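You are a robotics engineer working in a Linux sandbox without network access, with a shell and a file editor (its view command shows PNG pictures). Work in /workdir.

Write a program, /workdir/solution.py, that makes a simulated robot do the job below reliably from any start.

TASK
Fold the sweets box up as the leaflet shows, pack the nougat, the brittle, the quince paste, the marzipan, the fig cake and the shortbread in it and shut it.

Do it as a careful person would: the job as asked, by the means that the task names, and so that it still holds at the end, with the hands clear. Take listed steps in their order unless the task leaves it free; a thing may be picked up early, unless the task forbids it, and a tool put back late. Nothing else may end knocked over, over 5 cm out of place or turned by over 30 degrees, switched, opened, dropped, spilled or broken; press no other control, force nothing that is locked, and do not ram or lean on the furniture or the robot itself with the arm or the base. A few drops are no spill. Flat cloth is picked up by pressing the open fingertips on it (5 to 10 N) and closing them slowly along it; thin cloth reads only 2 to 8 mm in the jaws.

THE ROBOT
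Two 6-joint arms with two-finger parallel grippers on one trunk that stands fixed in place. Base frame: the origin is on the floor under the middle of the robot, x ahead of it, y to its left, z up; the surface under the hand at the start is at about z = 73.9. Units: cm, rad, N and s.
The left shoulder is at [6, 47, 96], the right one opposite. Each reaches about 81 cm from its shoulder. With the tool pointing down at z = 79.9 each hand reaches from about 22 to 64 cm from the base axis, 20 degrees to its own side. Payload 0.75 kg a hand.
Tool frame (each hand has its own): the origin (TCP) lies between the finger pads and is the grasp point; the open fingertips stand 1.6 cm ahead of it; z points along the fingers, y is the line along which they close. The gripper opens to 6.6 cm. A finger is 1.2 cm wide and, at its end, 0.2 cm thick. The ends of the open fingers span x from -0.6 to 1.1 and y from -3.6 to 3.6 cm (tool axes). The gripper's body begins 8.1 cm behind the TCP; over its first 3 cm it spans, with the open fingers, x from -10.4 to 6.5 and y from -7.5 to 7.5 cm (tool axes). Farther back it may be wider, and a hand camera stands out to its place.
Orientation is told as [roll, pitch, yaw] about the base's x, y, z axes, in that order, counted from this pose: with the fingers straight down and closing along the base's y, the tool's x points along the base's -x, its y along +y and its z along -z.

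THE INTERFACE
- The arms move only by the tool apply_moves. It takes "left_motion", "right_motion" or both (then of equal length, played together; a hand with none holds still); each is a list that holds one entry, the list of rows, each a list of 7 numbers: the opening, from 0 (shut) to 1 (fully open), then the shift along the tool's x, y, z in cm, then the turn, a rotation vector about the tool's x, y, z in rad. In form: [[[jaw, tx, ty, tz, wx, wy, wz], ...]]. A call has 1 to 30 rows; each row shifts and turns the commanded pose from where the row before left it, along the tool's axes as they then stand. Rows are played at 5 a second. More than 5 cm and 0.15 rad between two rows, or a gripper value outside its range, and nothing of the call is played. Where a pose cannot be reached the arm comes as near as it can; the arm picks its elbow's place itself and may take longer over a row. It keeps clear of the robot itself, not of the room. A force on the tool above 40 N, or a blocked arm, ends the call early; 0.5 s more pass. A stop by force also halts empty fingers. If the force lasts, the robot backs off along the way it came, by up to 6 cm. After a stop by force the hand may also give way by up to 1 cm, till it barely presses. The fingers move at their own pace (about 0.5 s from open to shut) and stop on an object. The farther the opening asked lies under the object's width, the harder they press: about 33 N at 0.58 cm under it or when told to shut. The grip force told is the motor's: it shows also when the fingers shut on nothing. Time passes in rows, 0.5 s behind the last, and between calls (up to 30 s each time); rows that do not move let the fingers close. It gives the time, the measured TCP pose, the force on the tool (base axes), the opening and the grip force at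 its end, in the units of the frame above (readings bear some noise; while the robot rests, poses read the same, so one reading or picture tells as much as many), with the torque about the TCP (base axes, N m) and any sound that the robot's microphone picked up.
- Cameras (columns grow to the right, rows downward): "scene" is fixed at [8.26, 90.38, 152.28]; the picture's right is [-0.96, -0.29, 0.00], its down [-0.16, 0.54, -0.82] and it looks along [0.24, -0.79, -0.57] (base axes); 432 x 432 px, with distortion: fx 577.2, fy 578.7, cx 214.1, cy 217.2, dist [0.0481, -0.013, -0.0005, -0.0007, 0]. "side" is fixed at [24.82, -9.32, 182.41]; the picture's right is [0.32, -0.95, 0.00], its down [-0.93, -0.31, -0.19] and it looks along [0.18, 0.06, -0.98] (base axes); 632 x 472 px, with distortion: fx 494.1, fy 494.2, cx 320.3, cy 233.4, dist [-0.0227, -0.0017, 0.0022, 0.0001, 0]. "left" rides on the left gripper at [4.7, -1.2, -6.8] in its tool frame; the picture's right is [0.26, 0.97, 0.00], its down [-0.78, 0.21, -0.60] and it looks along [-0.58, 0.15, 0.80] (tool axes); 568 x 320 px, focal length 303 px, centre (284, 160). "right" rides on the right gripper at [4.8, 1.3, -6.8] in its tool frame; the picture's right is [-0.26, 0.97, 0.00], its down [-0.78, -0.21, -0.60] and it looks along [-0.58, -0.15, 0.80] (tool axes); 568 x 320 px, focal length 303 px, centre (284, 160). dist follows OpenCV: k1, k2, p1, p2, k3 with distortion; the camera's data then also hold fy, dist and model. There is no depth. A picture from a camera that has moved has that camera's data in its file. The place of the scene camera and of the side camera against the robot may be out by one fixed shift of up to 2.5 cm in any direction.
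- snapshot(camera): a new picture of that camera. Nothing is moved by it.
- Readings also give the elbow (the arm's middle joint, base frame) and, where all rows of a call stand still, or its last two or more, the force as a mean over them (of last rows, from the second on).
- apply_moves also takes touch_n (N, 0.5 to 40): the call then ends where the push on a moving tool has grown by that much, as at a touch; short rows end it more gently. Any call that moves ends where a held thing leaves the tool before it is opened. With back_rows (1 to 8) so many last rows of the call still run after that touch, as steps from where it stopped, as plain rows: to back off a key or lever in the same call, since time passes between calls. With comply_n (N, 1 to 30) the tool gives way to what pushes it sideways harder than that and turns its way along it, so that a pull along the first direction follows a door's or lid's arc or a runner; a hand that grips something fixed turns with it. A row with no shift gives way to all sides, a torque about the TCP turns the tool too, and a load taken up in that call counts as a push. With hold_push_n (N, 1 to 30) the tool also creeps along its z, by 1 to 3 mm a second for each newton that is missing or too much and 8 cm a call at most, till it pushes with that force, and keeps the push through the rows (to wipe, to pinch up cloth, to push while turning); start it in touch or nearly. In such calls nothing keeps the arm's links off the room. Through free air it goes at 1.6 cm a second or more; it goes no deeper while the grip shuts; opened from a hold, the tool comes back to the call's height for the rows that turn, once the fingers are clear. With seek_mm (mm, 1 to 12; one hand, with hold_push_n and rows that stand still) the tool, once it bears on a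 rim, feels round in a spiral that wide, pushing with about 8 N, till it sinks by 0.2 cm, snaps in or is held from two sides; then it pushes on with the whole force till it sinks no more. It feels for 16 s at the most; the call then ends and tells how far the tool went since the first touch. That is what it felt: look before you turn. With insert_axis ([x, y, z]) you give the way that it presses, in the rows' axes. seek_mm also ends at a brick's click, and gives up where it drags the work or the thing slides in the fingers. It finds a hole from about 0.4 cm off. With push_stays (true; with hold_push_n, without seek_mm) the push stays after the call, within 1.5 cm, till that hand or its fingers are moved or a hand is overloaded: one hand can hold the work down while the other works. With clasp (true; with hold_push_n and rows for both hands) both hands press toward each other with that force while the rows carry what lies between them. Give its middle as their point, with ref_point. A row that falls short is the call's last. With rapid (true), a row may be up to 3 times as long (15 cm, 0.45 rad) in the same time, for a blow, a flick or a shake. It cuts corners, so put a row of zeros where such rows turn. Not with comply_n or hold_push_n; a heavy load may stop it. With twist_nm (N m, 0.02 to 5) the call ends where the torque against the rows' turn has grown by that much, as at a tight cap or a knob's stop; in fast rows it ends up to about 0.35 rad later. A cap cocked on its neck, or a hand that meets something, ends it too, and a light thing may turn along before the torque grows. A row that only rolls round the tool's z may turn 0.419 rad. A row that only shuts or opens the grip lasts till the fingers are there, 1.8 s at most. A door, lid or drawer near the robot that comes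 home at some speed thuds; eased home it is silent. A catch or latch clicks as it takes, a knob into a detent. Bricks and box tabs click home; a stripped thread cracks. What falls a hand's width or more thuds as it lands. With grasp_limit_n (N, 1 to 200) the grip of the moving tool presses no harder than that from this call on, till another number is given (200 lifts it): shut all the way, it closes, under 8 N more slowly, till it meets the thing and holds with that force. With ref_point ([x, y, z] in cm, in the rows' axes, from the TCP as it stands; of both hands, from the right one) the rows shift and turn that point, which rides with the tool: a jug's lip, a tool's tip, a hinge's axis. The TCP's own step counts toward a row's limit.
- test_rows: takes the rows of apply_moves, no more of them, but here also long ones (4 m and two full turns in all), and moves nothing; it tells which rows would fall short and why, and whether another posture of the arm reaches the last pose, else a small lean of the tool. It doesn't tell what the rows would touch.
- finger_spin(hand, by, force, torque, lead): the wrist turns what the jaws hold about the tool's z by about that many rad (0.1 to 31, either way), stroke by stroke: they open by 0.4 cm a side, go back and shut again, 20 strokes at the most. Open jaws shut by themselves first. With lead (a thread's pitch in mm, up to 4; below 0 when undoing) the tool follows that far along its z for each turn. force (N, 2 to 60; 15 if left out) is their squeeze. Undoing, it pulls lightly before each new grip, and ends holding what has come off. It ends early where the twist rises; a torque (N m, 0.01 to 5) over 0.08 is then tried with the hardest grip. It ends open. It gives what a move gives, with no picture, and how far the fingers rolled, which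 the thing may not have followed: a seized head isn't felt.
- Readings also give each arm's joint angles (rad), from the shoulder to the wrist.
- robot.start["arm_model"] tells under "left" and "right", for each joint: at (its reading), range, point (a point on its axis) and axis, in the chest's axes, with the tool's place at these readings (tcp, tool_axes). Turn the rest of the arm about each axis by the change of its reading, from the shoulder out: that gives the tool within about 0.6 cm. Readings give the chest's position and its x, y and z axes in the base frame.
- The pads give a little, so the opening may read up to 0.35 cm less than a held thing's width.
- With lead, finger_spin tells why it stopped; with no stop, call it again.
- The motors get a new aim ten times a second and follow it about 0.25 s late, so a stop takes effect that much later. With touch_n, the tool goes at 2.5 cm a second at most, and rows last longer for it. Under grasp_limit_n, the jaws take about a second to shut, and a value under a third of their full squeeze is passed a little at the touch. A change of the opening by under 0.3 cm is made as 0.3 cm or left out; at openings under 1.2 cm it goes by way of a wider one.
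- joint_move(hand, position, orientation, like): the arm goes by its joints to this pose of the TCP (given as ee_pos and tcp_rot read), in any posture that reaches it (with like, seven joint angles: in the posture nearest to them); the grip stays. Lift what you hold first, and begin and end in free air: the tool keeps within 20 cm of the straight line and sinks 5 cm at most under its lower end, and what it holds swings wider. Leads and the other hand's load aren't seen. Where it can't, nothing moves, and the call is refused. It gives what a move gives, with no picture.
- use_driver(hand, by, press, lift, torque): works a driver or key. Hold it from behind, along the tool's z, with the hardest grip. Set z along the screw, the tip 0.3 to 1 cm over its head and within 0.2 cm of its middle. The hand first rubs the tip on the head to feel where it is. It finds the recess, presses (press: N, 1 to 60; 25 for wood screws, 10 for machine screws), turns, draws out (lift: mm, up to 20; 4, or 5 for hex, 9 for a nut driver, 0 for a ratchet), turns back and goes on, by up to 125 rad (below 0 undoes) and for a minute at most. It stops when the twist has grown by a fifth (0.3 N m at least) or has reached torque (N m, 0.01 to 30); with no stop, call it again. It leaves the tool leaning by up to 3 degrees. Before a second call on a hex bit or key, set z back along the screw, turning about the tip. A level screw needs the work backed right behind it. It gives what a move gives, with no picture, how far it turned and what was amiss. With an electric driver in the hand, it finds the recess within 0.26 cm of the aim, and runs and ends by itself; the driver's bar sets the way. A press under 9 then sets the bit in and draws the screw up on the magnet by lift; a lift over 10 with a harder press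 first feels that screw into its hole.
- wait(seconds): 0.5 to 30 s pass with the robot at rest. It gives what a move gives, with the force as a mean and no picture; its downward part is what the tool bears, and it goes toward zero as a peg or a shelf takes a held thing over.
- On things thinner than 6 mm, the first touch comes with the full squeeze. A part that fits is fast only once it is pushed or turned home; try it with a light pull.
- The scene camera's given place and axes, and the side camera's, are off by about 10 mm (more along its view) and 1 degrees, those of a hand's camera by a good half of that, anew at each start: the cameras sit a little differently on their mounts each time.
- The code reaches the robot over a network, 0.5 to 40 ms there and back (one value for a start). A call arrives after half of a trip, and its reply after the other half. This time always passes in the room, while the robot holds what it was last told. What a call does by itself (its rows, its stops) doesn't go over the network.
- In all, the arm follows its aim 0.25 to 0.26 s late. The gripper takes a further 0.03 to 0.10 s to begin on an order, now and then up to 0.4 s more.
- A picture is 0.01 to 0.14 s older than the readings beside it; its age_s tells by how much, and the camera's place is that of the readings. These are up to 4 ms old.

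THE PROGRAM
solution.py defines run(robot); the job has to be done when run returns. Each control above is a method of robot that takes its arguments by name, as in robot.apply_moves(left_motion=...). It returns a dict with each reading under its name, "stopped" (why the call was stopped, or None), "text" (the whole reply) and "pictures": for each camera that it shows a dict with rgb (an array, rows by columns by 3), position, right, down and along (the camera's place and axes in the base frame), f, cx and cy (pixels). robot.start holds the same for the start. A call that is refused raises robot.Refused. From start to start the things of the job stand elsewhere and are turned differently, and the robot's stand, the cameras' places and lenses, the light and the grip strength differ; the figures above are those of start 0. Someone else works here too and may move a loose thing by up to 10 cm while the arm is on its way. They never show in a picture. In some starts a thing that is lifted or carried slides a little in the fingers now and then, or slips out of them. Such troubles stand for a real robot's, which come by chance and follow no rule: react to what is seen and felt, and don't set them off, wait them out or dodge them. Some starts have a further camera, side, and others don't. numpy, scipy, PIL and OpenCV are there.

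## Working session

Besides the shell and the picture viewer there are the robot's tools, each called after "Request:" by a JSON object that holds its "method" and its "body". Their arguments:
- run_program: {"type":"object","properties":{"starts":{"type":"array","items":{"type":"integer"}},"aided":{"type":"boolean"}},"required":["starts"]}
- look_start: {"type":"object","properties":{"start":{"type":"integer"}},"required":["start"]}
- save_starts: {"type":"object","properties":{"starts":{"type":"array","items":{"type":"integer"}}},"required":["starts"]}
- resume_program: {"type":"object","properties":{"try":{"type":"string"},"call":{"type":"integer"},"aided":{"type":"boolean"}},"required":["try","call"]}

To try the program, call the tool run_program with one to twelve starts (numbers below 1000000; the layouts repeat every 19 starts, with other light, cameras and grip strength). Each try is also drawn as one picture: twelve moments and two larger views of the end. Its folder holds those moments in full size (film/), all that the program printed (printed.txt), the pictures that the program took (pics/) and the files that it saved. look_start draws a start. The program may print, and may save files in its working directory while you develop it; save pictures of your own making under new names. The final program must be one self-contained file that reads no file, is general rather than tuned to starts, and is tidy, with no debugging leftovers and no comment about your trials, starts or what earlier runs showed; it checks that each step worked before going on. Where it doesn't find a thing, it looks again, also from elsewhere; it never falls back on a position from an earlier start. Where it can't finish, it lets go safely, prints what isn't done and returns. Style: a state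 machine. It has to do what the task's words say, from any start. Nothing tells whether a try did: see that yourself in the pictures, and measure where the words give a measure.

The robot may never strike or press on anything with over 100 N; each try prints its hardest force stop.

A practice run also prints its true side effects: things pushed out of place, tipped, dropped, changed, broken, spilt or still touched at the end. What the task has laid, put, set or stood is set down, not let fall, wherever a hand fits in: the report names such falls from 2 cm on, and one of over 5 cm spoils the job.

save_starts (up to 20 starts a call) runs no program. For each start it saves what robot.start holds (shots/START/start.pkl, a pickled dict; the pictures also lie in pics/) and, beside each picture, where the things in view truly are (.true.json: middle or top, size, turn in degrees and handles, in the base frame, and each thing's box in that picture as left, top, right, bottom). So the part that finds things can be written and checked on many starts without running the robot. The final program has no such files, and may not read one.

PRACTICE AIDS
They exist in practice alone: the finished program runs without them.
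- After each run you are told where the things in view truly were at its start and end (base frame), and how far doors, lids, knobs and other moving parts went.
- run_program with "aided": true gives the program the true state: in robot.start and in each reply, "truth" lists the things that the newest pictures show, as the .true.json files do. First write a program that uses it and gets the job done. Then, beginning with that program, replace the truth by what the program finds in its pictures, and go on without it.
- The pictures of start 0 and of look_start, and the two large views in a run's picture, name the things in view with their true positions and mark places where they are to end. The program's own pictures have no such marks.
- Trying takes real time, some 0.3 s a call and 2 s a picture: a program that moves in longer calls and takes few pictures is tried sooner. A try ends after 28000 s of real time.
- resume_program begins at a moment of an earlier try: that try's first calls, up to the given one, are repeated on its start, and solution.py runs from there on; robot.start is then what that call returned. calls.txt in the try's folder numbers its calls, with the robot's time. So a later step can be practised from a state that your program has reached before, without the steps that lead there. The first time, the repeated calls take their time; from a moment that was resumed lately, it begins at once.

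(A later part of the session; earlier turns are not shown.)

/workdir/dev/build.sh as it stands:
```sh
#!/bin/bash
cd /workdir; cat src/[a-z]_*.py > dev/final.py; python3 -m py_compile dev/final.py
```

```bash
cd /workdir; cat src/b_vision.py
```

```text
# ----------------------------------------------------------------------------------------------------- the box

Panel = namedtuple('Panel', 'name parent hinge outward outline')
SIDES = {'near': -1, 'far': 1}
CARD = 0.3
FLOOR, WALL, LID = 10.15, 4.9, 19.3
EAR_CREASE, WING_CREASE = 9.85, 9.7


def blank_panels():
    """The panels of the flat blank in box axes, each after the one that it is hinged to."""
    def strip(name, parent, *half):
        hinge = half[0][1]
        outline = np.array([*half, *[(-u, v) for u, v in half[::-1]]])
        return Panel(name, parent, vec(0, hinge, 0), vec(0, np.sign(hinge), 0), outline)

    panels = [strip('floor', None, (10.15, -10.15), (10.15, 10.15)),
              strip('front wall', 'floor', (10.25, 10.15), (10.25, 15.05)),
              strip('wall top', 'front wall', (9.85, 15.05), (9.85, 15.65)),
              strip('inner wall', 'wall top', (9.85, 15.65), (9.85, 20.37)),
              strip('back wall', 'floor', (10.15, -10.15), (10.15, -15.05)),
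              strip('lid', 'back wall', (9.7, -15.05), (9.7, -34.35)),
              strip('flap', 'lid', (9.27, -34.35), (8.1, -38.49))]
    for side, s in SIDES.items():
        def part(name, parent, hinge, outward, *outline):
            return Panel(f'{side} {name}', parent, vec(*hinge, 0), vec(*outward, 0), np.array(outline) * [s, 1])

        panels += [part('side', 'floor', (s * FLOOR, 0), (s, 0),
                        (10.15, -9.85), (15.04, -9.85), (15.04, 9.85), (10.15, 9.85)),
                   part('front ear', f'{side} side', (0, EAR_CREASE), (0, 1),
                        (10.46, 9.85), (14.85, 9.85), (14.85, 13.85), (13.9, 15.77), (10.46, 15.77)),
                   part('back ear', f'{side} side', (0, -EAR_CREASE), (0, -1),
                        (10.46, -9.85), (14.85, -9.85), (14.85, -13.47), (13.9, -15.45), (10.46, -15.45)),
                   part('wing', 'lid', (s * WING_CREASE, 0), (s, 0), (9.7, -15.4), (10.27, -15.68), (11.6, -16.6),
                        (12.95, -18.43), (13.82, -20.3), (13.82, -32.2), (9.7, -33.75))]
    return panels


PANELS = blank_panels()
BOX_KEYS = ['x', 'y', 'yaw'] + [panel.name for panel in PANELS[1:]]


def spins(axis, angles):
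    return Rotation.from_rotvec(np.outer(np.radians(angles), axis)).as_matrix()


def box_faces(states, eye):
    """For rows of values in the order of BOX_KEYS: the corners of each panel's face towards the eye."""
    frames = {'floor': (spins(UP, states[:, 2]), np.c_[states[:, :2], np.full(len(states), CARD / 2)])}
    for panel, angles in zip(PANELS[1:], states[:, 3:].T):
        (R, t), Q = frames[panel.parent], spins(np.cross(panel.outward, UP), angles)
        frames[panel.name] = R @ Q, t + np.einsum('nij,nj->ni', R, panel.hinge - Q @ panel.hinge)
    faces = []
    for panel in PANELS:
        R, t = frames[panel.name]
        corners = t[:, None] + np.einsum('nij,kj->nki', R[:, :, :2], panel.outline)
        facing = np.tanh(((eye - t) * R[:, :, 2]).sum(1))
        faces.append(corners + (CARD / 2 * facing[:, None] * R[:, :, 2])[:, None])
    return faces


class Box(dict):
    """What is known of the box: its place, its yaw and the angle of each crease."""

    def __init__(self, **known):
        super().__init__(dict.fromkeys(BOX_KEYS, 0.0), **known)

    def placed(self, x, y, yaw):
        return Box(**{**self, 'x': x, 'y': y, 'yaw': yaw})

    @property
    def pose(self):
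        return vec(self['x'], self['y'], self['yaw'])

    @property
    def axes(self):
        return turned(UP, self['yaw'])

    @property
    def U(self):
        return self.axes[:, 0]

    @property
    def V(self):
        return self.axes[:, 1]

    def at(self, u, v, z):
        return vec(self['x'], self['y'], 0) + self.axes @ vec(u, v, z)

    def local(self, p):
        return self.axes.T @ (p - self.at(0, 0, 0))


# ------------------------------------------------------------------------------------------------------ vision

FINGER = np.array([[-0.5, 0, 1.6], [0.5, 0, 1.6], [0.5, 0.17, 1.6], [-0.5, 0.17, 1.6],
                   [-1.42, 0.25, -1], [1.27, 0.16, -1], [1.0, 1.33, -1], [-1.42, 0.9, -1]])
FINGER_ROOT = np.array([[-3, 0.6, -5.5], [1.9, 3.4, -5.5], [2.4, 0.5, -5.5], [-3, 3.4, -5.5], [2, 2, -3],
                        [2.8, 3.4, -4.5]])
CARD_TINT = vec(0.06, 0.15)


def search(score, mean, spread, rounds=8, count=90):
    """Maximises a score of rows of values by drawing them ever closer round the best ones."""
    random, best = np.random.default_rng(0), mean
    for _ in range(rounds):
        trials = np.vstack([best, mean + spread * random.normal(size=(count, len(mean)))])
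        elite = trials[np.argsort(-score(trials))[:max(10, count // 12)]]
        best, mean, spread = elite[0], elite.mean(0), 0.75 * elite.std(0) + 0.25 * spread
    return best


def soft_step(x, width):
    return 0.5 + 0.5 * np.tanh(x / width)


def pixels(image, points, order=1):
    return map_coordinates(image, [points[..., 1], points[..., 0]], order=order, mode='constant')


def tints(rgb):
    """Log ratios of red to green and of green to blue: they hardly change with shade or exposure."""
    logs = np.log(rgb + 2.0)
    return logs[..., :2] - logs[..., 1:]


class Camera:
    """A hand camera: its mount, measured from the fingertips, and the colour cast of its pictures."""

    def __init__(self, hand):
        self.hand = hand
        picture = hand.rig.call('snapshot', camera=hand.name)['pictures'][hand.name]
        p, R = hand.pose()
        self.place = R.T @ (picture['position'] - TABLE - p)
        self.axes = np.array([picture['right'], picture['down'], picture['along']]) @ R
        self.focus, self.centre = picture['f'], vec(picture['cx'], picture['cy']) - 0.5
        self.shape = picture['rgb'].shape[:2]
        on_fingers = cv2.erode(self.finger_mask(hand.opening()), np.ones((41, 41))) > 0
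        self.grey = np.median(tints(picture['rgb'][on_fingers]), axis=0)
        self.card = self.grey + CARD_TINT

    def image_of(self, q):
        """Pixels of points in the camera's axes."""
        return q[..., :2] / np.maximum(q[..., 2:], 0.5) * self.focus + self.centre

    def fingers(self, corners, opening, place):
        return [self.image_of(((corners + vec(0, opening / 2, 0)) * vec(1, s, 1) - TIP - place) @ self.axes.T)
                for s in (-1, 1)]

    def finger_mask(self, opening):
        mask = np.zeros(self.shape, np.uint8)
        for points in self.fingers(np.vstack([FINGER, FINGER_ROOT]), opening, self.place):
            cv2.fillConvexPoly(mask, cv2.convexHull(points.astype(np.int32)), 1)
        return cv2.dilate(mask, np.ones((7, 7)))

    def aim(self, target, R, distance):
        """The waypoint from which the target shows just above the gap between the fingers."""
        return dict(p=target - R @ (distance * unit(vec(0, -0.1, 1)) @ self.axes + self.place), R=R)

    def shoot(self):
        rgb = self.hand.rig.call('snapshot', camera=self.hand.name)['pictures'][self.hand.name]['rgb']
        return View(self, rgb, self.hand.joints(), self.hand.opening())

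    def learn_card(self, views):
        """Moves the tint of card to where the bright pixels near it are densest."""
        colours = np.vstack([view.colour[::4, ::4].reshape(-1, 3) for view in views])
        found = tints(colours)
        for width in (0.05, 0.05, 0.04, 0.04, 0.03, 0.03):
            weights = colours[:, 1] ** 2 * np.exp(-0.5 * (((found - self.card) / width) ** 2).sum(1))
            self.card = weights @ found / (weights.sum() + 1e-9)

    def learn_mount(self, views):
        """Finds the camera's place from the outline of the open fingers, which stay dark in every view."""
        brightest = np.log(np.max([view.colour[..., 1] for view in views], axis=0) + 2)
        opening, edges = views[0].opening, []
        for points in self.fingers(FINGER, opening, self.place):
            hull = cv2.convexHull(points.astype(np.float32), clockwise=True, returnPoints=False).ravel()
            edges.append(np.array([(a, b) for a, b in zip(hull, np.roll(hull, -1)) if min(a, b) < 4]))

        def contrast(image, reach, places):
            total, along = 0, np.linspace(0.05, 0.95, 12)[:, None]
            for points, pairs in zip(self.fingers(FINGER, opening, places[:, None]), edges):
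                a, b = points[:, pairs[:, 0], None], points[:, pairs[:, 1], None]
                out = (b - a)[..., ::-1] * vec(-1, 1) / norm(b - a, axis=-1, keepdims=True) * reach
                step = pixels(image, a + along * (b - a) + out) - pixels(image, a + along * (b - a) - out)
                lengths = norm(FINGER[pairs[:, 0]] - FINGER[pairs[:, 1]], axis=1)
                total = total + np.clip(step, -0.8, 0.8).mean(2) @ lengths
            return total

        for reach, spread in ((8, 0.6), (3, 0.15), (1.2, 0.05)):
            image = cv2.GaussianBlur(brightest, (0, 0), reach / 2)
            self.place = search(lambda places: contrast(image, reach, places), self.place, np.full(3, spread), 6, 300)


class View:
    """One picture with the joints at which it was taken."""

    def __init__(self, camera, rgb, joints, opening):
        self.camera, self.joints, self.opening = camera, joints, opening
        self.colour = cv2.GaussianBlur(rgb.astype(np.float32), (0, 0), 0.9)
        self.refresh()

    def refresh(self):
        """Applies the present calibration. `cardness` is 1 on card, -1 on the background and 0 on the robot."""
        camera = self.camera
        p, R = camera.hand.pose_at(self.joints)
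        self.eye, self.axes = p + R @ camera.place, camera.axes @ R.T
        self.free = 1.0 - camera.finger_mask(self.opening)
        red, yellow = np.moveaxis(tints(self.colour) - camera.card, -1, 0)
        coloured = soft_step(np.maximum(np.abs(red) - 0.09, yellow - 0.16), 0.03)
        grey = soft_step(-yellow - 0.07, 0.02) * (1 - coloured * (red > 0))
        card = (1 - coloured) * (1 - grey) * self.free
        green = self.colour[..., 1]
        level = np.percentile(green[card > 0.5], 60) if (card > 0.5).sum() > 100 else 120
        lit, dazzled = soft_step(green / level - 0.4, 0.1), soft_step(self.colour.max(2) - 248, 4)
        bright = soft_step(green / level - 0.9, 0.15)
        self.cardness = (card * lit - coloured * (1 - grey) - 0.5 * grey * bright) * (1 - dazzled) * self.free

    def seen(self, points):
        """Points in the camera's axes."""
        return (points - self.eye) @ self.axes.T

    def spread_out(self, image, centre, half, cell):
        """An image of this view as it lies on a level square round the centre."""
        steps = np.arange(-half, half, cell)
        x, y = np.meshgrid(steps, steps)
        q = self.seen(centre + np.dstack([x, y, 0 * x]))
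        where = self.camera.image_of(q).astype(np.float32)
        where[q[..., 2] < 1] = -1
        return cv2.remap(image.astype(np.float32), where, None, cv2.INTER_LINEAR)


class Plan:
    """The cardness of a view spread out on the table top, to be compared with the outlines of solids."""

    def __init__(self, view, centre, half=45, cell=0.36):
        self.eye, self.corner, self.cell = view.eye, centre[:2] - half, cell
        self.values = view.spread_out(view.cardness, centre, half, cell)

    def cells(self, points):
        """Where the lines of sight through the points meet the table."""
        stretch = self.eye[2] / np.maximum(self.eye[2] - points[..., 2:], 1)
        return (self.eye[:2] + (points[..., :2] - self.eye[:2]) * stretch - self.corner) / self.cell

    def covers(self, faces):
        polygons = [np.round(16 * self.cells(face)).astype(np.int32) for face in faces]
        for corners in zip(*polygons):
            mask = np.zeros(self.values.shape, np.uint8)
            for polygon in corners:
                cv2.fillConvexPoly(mask, polygon, 1, shift=4)
            yield mask

    def scores(self, faces):
        """The sum of the image, in cm2, under each of the solids."""
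        return np.array([cv2.mean(self.values, mask)[0] * cv2.countNonZero(mask)
                         for mask in self.covers(faces)]) * self.cell ** 2


def outline_samples():
    """Points along all panel edges, as the indices of two corners, the share of the way, and the panel."""
    samples, first = [], 0
    for number, panel in enumerate(PANELS):
        count = len(panel.outline)
        for a in range(count):
            b = (a + 1) % count
            n = max(1, int(norm(panel.outline[b] - panel.outline[a]) / 0.6))
            samples += [(first + a, first + b, (i + 0.5) / n, number) for i in range(n)]
        first += count
    a, b, share, number = np.array(samples).T
    return a.astype(int), b.astype(int), share[:, None], number.astype(int)


class BoxFit:
    """Fits the box to one view: by the area of card first, then by the edges of its outline.

    `spreads` names the values that may have changed, each with how far. The view itself may be off by a small
    shift and turn of the camera, the last six unknowns.
    """
    FROM, TO, SHARE, PANEL = outline_samples()

    def __init__(self, view, box, spreads, wobble=(0.05, 0.003)):
        self.view, self.keys = view, list(spreads)
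        self.known = np.array([box[key] for key in BOX_KEYS])
        self.columns = [BOX_KEYS.index(key) for key in self.keys]
        self.expected = np.r_[self.known[self.columns], np.zeros(6)]
        self.spread = np.r_[list(spreads.values()), np.repeat(wobble, 3)]
        self.x = self.expected.copy()
        self.plan = Plan(view, box.at(0, -9, 0))

    def faces(self, rows):
        states = np.tile(self.known, (len(rows), 1))
        states[:, self.columns] = rows[:, :len(self.keys)]
        return box_faces(states, self.view.eye)

    def by_area(self, count=90):
        mean, spread = self.expected[:-6], self.spread[:-6]
        self.x[:-6] = search(lambda rows: self.plan.scores(self.faces(rows)) - (((rows - mean) / spread) ** 2).sum(1),
                             mean, spread, 9, count)
        return self

    def in_image(self, rows, points):
        turns = Rotation.from_rotvec(rows[:, -3:]).as_matrix()
        return self.view.camera.image_of(np.einsum('nij,nkj->nki', turns, self.view.seen(points)) + rows[:, None, -6:-3])

    def outline(self, rows):
        corners = np.concatenate(self.faces(rows), axis=1)
        return self.in_image(rows, corners[:, self.FROM] * (1 - self.SHARE) + corners[:, self.TO] * self.SHARE)

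    def silhouette(self):
        """Which samples should show against the background, and their outward normals in the image."""
        def normals(corners, middles):
            along = corners[self.TO] - corners[self.FROM]
            out = along[:, ::-1] * vec(1, -1) / (norm(along, axis=1, keepdims=True) + 1e-9)
            return out * np.sign(((corners[self.FROM] - middles[self.PANEL]) * out).sum(1, keepdims=True))

        rows = self.x[None]
        faces = self.faces(rows)
        corners, middles = np.hstack(faces)[0], np.array([face[0].mean(0) for face in faces])
        points = corners[self.FROM] * (1 - self.SHARE) + corners[self.TO] * self.SHARE
        beside = self.plan.cells(points) + 2 * normals(self.plan.cells(corners), self.plan.cells(middles))
        shown = (pixels(next(self.plan.covers(faces)), beside, 0) == 0) & (self.view.seen(points)[:, 2] > 4)
        return shown, normals(self.in_image(rows, corners[None])[0], self.in_image(rows, middles[None])[0])

    def edges(self, points, normals, reach):
        """How far along its normal each point has an edge from card to background, and whether it has one."""
        steps = np.arange(-reach - 4, reach + 4.1, 0.5)
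        lines = points[:, None] + steps[:, None] * normals[:, None]
        slope = np.abs(np.gradient(pixels(self.view.colour[..., 1], lines), axis=1))[:, 8:-8]
        cardness = pixels(self.view.cardness, lines)
        inside, outside = cardness[:, :-16] + cardness[:, 3:-13], -cardness[:, 16:] - cardness[:, 13:-3]
        strength = slope * np.clip(np.minimum(inside, 2 * outside), 0, 1) * (1 - 0.4 * np.abs(steps[8:-8]) / reach)
        row, best = np.arange(len(points)), strength[:, 1:-1].argmax(1) + 1
        before, peak, after = (slope[row, best + i] for i in (-1, 0, 1))
        between = np.clip(0.5 * (before - after) / np.minimum(before - 2 * peak + after, -1e-6), -1, 1)
        return steps[8 + best] + 0.5 * between, strength[row, best] > 1.2

    def by_edges(self, reaches=(10, 7, 5, 3, 3)):
        nudges = np.diag(self.spread * 1e-3)
        for reach in reaches:
            (shown, normals), points = self.silhouette(), self.outline(np.vstack([self.x, self.x + nudges]))
            offsets, found = self.edges(points[0], normals, reach)
            used = shown & found
            J = ((points[1:, used] - points[0, used]) * normals[used]).sum(2).T / 1e-3
            step, noise = np.zeros(len(self.x)), max(0.7, reach / 5)
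            for _ in range(5):
                weights = 0.3 / (noise ** 2 + (offsets[used] - J @ step) ** 2)
                self.information = J.T @ (weights[:, None] * J) + np.eye(len(step))
                pull = J.T @ (weights * offsets[used]) + (self.expected - self.x) / self.spread
                step = np.linalg.solve(self.information, pull)
            self.x = self.x + step * self.spread
        clear = np.all([np.abs(pixels(self.view.cardness, points[0] + d * normals)) > 0.25 for d in (-4, 4)], axis=0)
        self.matched = int((used & (np.abs(offsets) < 2)).sum())
        self.quality = self.matched / max(40, (shown & (clear | used)).sum())
        return self

    def values(self):
        return dict(zip(self.keys, self.x))

    def covariance(self):
        return np.linalg.inv(self.information) * np.outer(self.spread, self.spread)

    def doubt(self):
        """The largest standard error of the values."""
        return np.sqrt(np.diag(self.covariance())[:-6].max())


def calibrate(views, box):
    """Finds each arm's joint offsets and camera tilt, and the pose of the flat blank, from views of it.

    Returns how many of each hand's views agree with the result.
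    """
    cameras = list(dict.fromkeys(view.camera for view in views))
    mounts = {camera: (camera.place, camera.axes) for camera in cameras}
    spread = np.tile(np.radians([1.2, 1.2, 1.5, 2.5, 2.5, 2.5, 0.5, 0.5, 0.5]), len(cameras))
    unsteady = np.diag(np.repeat([0.05, 0.002], 3) ** 2)

    def adopt(x):
        box.update(zip(BOX_KEYS, x[:3]))
        for camera, part in zip(cameras, np.split(x[3:], len(cameras))):
            (place, axes), tilt = mounts[camera], spin(part[6:])
            camera.hand.offsets, camera.place, camera.axes = part[:6], tilt @ place, axes @ tilt.T

    def sighting(view, rough):
        """The blank's origin and axes as the camera saw them, and the weights of their errors."""
        view.refresh()
        guess = Box(**BoxFit(view, box, dict(x=2.5, y=2.5, yaw=4)).by_area(60).values()) if rough else box
        fit = BoxFit(view, guess, {}, (1.5, 0.06))
        fit.by_edges((16, 12, 8, 5, 3, 3) if rough else (5, 3, 3))
        turn, weights = spin(fit.x[3:]), np.linalg.cholesky(np.linalg.inv(fit.covariance() + unsteady)).T
        origin = turn @ view.seen(guess.at(0, 0, 0)) + fit.x[:3]
        return view, origin, turn @ view.axes @ guess.axes, weights * (fit.quality > 0.5)

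    def errors(x, sightings):
        adopt(x)
        rows = []
        for view, origin, axes, weights in sightings:
            p, R = view.camera.hand.pose_at(view.joints)
            to_camera = view.camera.axes @ R.T
            turn = axes @ (to_camera @ box.axes).T
            shift = origin - turn @ to_camera @ (box.at(0, 0, 0) - p - R @ view.camera.place)
            rows.append(weights @ np.r_[shift, rotvec(turn)])
        return np.r_[np.ravel(rows), x[3:] / spread]

    x = np.r_[box.pose, np.zeros(len(spread))]
    for rough in (True, False):
        sightings = [sighting(view, rough) for view in views]
        x = least_squares(errors, x, x_scale=np.r_[1, 1, 2, spread], loss='soft_l1', f_scale=2, max_nfev=20,
                          args=(sightings,)).x
        misfit = norm(errors(x, sightings)[:6 * len(views)].reshape(-1, 6), axis=1)
    good = [view for (view, _, _, weights), error in zip(sightings, misfit) if weights.any() and error < 8]
    return [sum(view.camera is camera for view in good) for camera in cameras]


# -------------------------------------------------------------------------------------------------- the sweets

Sweet = namedtuple('Sweet', 'length width tint slot')
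Sighting = namedtuple('Sighting', 'p yaw score')
SWEET_HEIGHT = 1.85
SWEETS = {'nougat': Sweet(9, 3.8, (0.23, 0.85), (-4.9, -3.8)),
          'brittle': Sweet(8.5, 3, (0.85, 0.13), (-0.15, -3.8)),
          'quince paste': Sweet(6, 4.2, (0.66, 0.55), (4.8, -2.9)),
          'marzipan': Sweet(6.2, 3.6, (-0.22, 0.42), (0, 4.6)),
          'fig cake': Sweet(5.2, 4.4, (0.34, -0.26), (5.2, 4.2)),
          'shortbread': Sweet(5, 4, (-0.3, -0.35), (-5.2, 4.4))}


def find_sweet(view, sweet, centre, half):
    """Looks round the centre, on its level, for a pale label within a border of the sweet's colour.

    The score is 1 for a perfect match in full view.
    """
    found, tint = tints(view.colour) - view.camera.grey, np.array(sweet.tint)
    along = (found - CARD_TINT) @ unit(tint - CARD_TINT) / norm(tint - CARD_TINT)
    aside = norm(found - CARD_TINT - np.clip(along, 0, 1.4)[..., None] * (tint - CARD_TINT), axis=2)
    lit = view.free * soft_step(view.colour.max(2) / np.percentile(view.colour.max(2), 95) - 0.25, 0.06)
    pale = soft_step(0.15 - norm(found - CARD_TINT, axis=2), 0.04) * lit
    own = soft_step(along - 0.55, 0.15) * soft_step(0.1 + 0.12 * along - aside, 0.04) * lit
    clues = np.dstack([pale - own, own - pale])

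    def best(centre, half, cell, yaws):
        steps = np.arange(-int(5.5 / cell), int(5.5 / cell) + 1) * cell
        (x, y), half = np.meshgrid(steps, steps), half + steps[-1]
        image, sightings = view.spread_out(clues, centre + SWEET_HEIGHT * UP, half, cell), []
        for yaw in yaws:
            beyond = np.maximum(np.abs(x * cos(yaw) + y * sin(yaw)) - 0.41 * sweet.length,
                                np.abs(y * cos(yaw) - x * sin(yaw)) - 0.385 * sweet.width)
            label = np.clip(0.5 - beyond / cell, 0, 1)
            border = np.clip(0.5 - (beyond - 0.4) / cell, 0, 1) - label
            inner, outer = (cv2.matchTemplate(image[..., i], (part / part.sum()).astype(np.float32), cv2.TM_CCORR)
                            for i, part in enumerate((label, border)))
            _, score, _, place = cv2.minMaxLoc(np.minimum(inner, outer) / 2 + (inner + outer) / 4)
            sightings.append(Sighting(centre + (vec(*place, 0) * cell - (half - steps[-1]) * vec(1, 1, 0)), yaw, score))
        return max(sightings, key=lambda sighting: sighting.score)

    rough = best(centre, half, 0.25, np.arange(0, 180, 8))
    return best(rough.p, 0.8, 0.08, rough.yaw + np.arange(-9, 10, 1.5))
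```

```bash
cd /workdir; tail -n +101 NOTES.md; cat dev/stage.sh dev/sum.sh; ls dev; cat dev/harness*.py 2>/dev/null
```

```text
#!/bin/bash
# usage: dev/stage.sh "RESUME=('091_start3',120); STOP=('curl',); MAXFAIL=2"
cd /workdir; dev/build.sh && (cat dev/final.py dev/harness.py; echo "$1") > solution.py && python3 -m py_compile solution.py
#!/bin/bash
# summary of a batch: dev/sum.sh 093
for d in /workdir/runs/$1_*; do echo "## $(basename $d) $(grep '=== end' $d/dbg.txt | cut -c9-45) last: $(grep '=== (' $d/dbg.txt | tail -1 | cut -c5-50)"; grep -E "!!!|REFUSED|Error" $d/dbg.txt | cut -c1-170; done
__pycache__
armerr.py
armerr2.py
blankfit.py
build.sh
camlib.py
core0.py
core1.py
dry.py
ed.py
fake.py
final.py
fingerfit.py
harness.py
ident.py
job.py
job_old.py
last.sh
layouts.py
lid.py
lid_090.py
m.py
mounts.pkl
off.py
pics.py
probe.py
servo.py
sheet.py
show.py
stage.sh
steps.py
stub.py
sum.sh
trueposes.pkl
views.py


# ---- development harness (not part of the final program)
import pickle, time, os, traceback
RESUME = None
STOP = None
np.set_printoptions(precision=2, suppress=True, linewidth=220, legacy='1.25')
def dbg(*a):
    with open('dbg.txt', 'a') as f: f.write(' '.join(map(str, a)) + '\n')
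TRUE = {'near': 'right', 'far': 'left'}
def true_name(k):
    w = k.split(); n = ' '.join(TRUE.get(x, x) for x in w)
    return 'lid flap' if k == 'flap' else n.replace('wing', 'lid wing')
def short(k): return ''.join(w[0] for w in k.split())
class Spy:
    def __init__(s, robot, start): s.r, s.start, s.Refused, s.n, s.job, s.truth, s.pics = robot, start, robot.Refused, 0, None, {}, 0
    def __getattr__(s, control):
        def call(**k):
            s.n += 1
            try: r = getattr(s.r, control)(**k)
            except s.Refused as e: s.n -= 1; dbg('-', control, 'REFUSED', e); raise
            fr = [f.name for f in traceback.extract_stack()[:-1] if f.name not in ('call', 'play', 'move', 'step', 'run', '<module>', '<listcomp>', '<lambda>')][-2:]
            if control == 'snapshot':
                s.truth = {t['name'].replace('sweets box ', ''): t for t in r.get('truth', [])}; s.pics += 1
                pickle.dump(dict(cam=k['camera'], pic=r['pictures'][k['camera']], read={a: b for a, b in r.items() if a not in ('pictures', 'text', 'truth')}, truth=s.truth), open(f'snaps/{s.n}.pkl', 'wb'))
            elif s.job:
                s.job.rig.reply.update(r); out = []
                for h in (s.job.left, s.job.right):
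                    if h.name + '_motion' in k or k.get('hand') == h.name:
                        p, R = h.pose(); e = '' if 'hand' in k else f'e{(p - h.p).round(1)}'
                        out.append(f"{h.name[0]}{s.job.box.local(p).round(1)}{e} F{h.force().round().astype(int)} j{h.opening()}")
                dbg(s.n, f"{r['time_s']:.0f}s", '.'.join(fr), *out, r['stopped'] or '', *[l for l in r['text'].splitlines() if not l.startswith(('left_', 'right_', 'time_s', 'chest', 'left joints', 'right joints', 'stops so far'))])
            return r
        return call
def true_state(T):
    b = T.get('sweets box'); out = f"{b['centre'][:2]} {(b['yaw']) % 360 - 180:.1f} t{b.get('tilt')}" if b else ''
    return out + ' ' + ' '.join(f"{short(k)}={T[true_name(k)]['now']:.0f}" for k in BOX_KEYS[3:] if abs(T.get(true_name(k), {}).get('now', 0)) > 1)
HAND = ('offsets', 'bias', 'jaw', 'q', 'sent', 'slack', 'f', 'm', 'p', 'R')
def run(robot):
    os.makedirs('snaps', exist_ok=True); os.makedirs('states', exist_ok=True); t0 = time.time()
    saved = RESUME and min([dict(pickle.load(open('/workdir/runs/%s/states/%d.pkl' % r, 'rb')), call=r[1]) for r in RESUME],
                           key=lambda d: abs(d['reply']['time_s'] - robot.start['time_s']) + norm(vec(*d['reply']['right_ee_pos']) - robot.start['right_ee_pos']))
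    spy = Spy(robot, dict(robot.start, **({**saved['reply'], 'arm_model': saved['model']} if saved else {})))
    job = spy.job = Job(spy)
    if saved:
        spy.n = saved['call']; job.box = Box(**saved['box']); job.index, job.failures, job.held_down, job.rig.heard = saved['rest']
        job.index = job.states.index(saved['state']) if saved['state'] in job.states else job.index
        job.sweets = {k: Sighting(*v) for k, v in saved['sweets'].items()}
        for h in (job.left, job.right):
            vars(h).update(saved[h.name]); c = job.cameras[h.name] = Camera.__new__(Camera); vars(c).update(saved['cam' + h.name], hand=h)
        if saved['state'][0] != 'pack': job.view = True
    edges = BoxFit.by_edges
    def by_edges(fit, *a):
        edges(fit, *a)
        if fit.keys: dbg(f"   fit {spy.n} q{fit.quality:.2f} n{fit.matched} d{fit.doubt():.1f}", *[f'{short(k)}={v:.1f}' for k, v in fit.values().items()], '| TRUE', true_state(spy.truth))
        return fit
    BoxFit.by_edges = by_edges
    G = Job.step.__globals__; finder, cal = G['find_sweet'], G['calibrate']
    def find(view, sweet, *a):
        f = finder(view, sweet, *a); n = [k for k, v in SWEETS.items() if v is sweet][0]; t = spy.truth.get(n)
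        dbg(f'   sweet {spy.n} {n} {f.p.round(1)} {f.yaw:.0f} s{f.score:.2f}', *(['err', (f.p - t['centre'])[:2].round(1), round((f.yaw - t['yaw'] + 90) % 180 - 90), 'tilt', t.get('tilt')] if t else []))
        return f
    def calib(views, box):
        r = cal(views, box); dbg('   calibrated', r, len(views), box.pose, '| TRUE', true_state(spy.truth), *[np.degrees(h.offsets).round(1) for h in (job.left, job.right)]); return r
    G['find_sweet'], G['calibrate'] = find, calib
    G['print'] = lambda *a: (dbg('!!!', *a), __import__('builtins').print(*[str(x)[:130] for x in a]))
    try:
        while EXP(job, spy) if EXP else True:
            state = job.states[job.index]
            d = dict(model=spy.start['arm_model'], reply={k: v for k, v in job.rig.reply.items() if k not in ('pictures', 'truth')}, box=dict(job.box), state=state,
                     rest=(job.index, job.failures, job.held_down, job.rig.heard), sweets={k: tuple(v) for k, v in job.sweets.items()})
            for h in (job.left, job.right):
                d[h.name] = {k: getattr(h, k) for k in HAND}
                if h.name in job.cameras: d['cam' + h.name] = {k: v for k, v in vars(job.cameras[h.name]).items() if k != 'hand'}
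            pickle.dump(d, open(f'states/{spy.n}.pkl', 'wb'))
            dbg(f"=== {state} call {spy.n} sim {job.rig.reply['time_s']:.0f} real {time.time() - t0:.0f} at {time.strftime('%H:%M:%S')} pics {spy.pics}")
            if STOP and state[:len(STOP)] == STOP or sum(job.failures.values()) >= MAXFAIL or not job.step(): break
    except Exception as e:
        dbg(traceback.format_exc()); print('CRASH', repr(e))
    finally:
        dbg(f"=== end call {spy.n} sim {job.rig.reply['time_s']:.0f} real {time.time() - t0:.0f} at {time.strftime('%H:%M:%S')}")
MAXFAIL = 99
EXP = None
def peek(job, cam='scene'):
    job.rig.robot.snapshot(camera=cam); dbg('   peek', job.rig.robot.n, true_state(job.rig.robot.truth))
```

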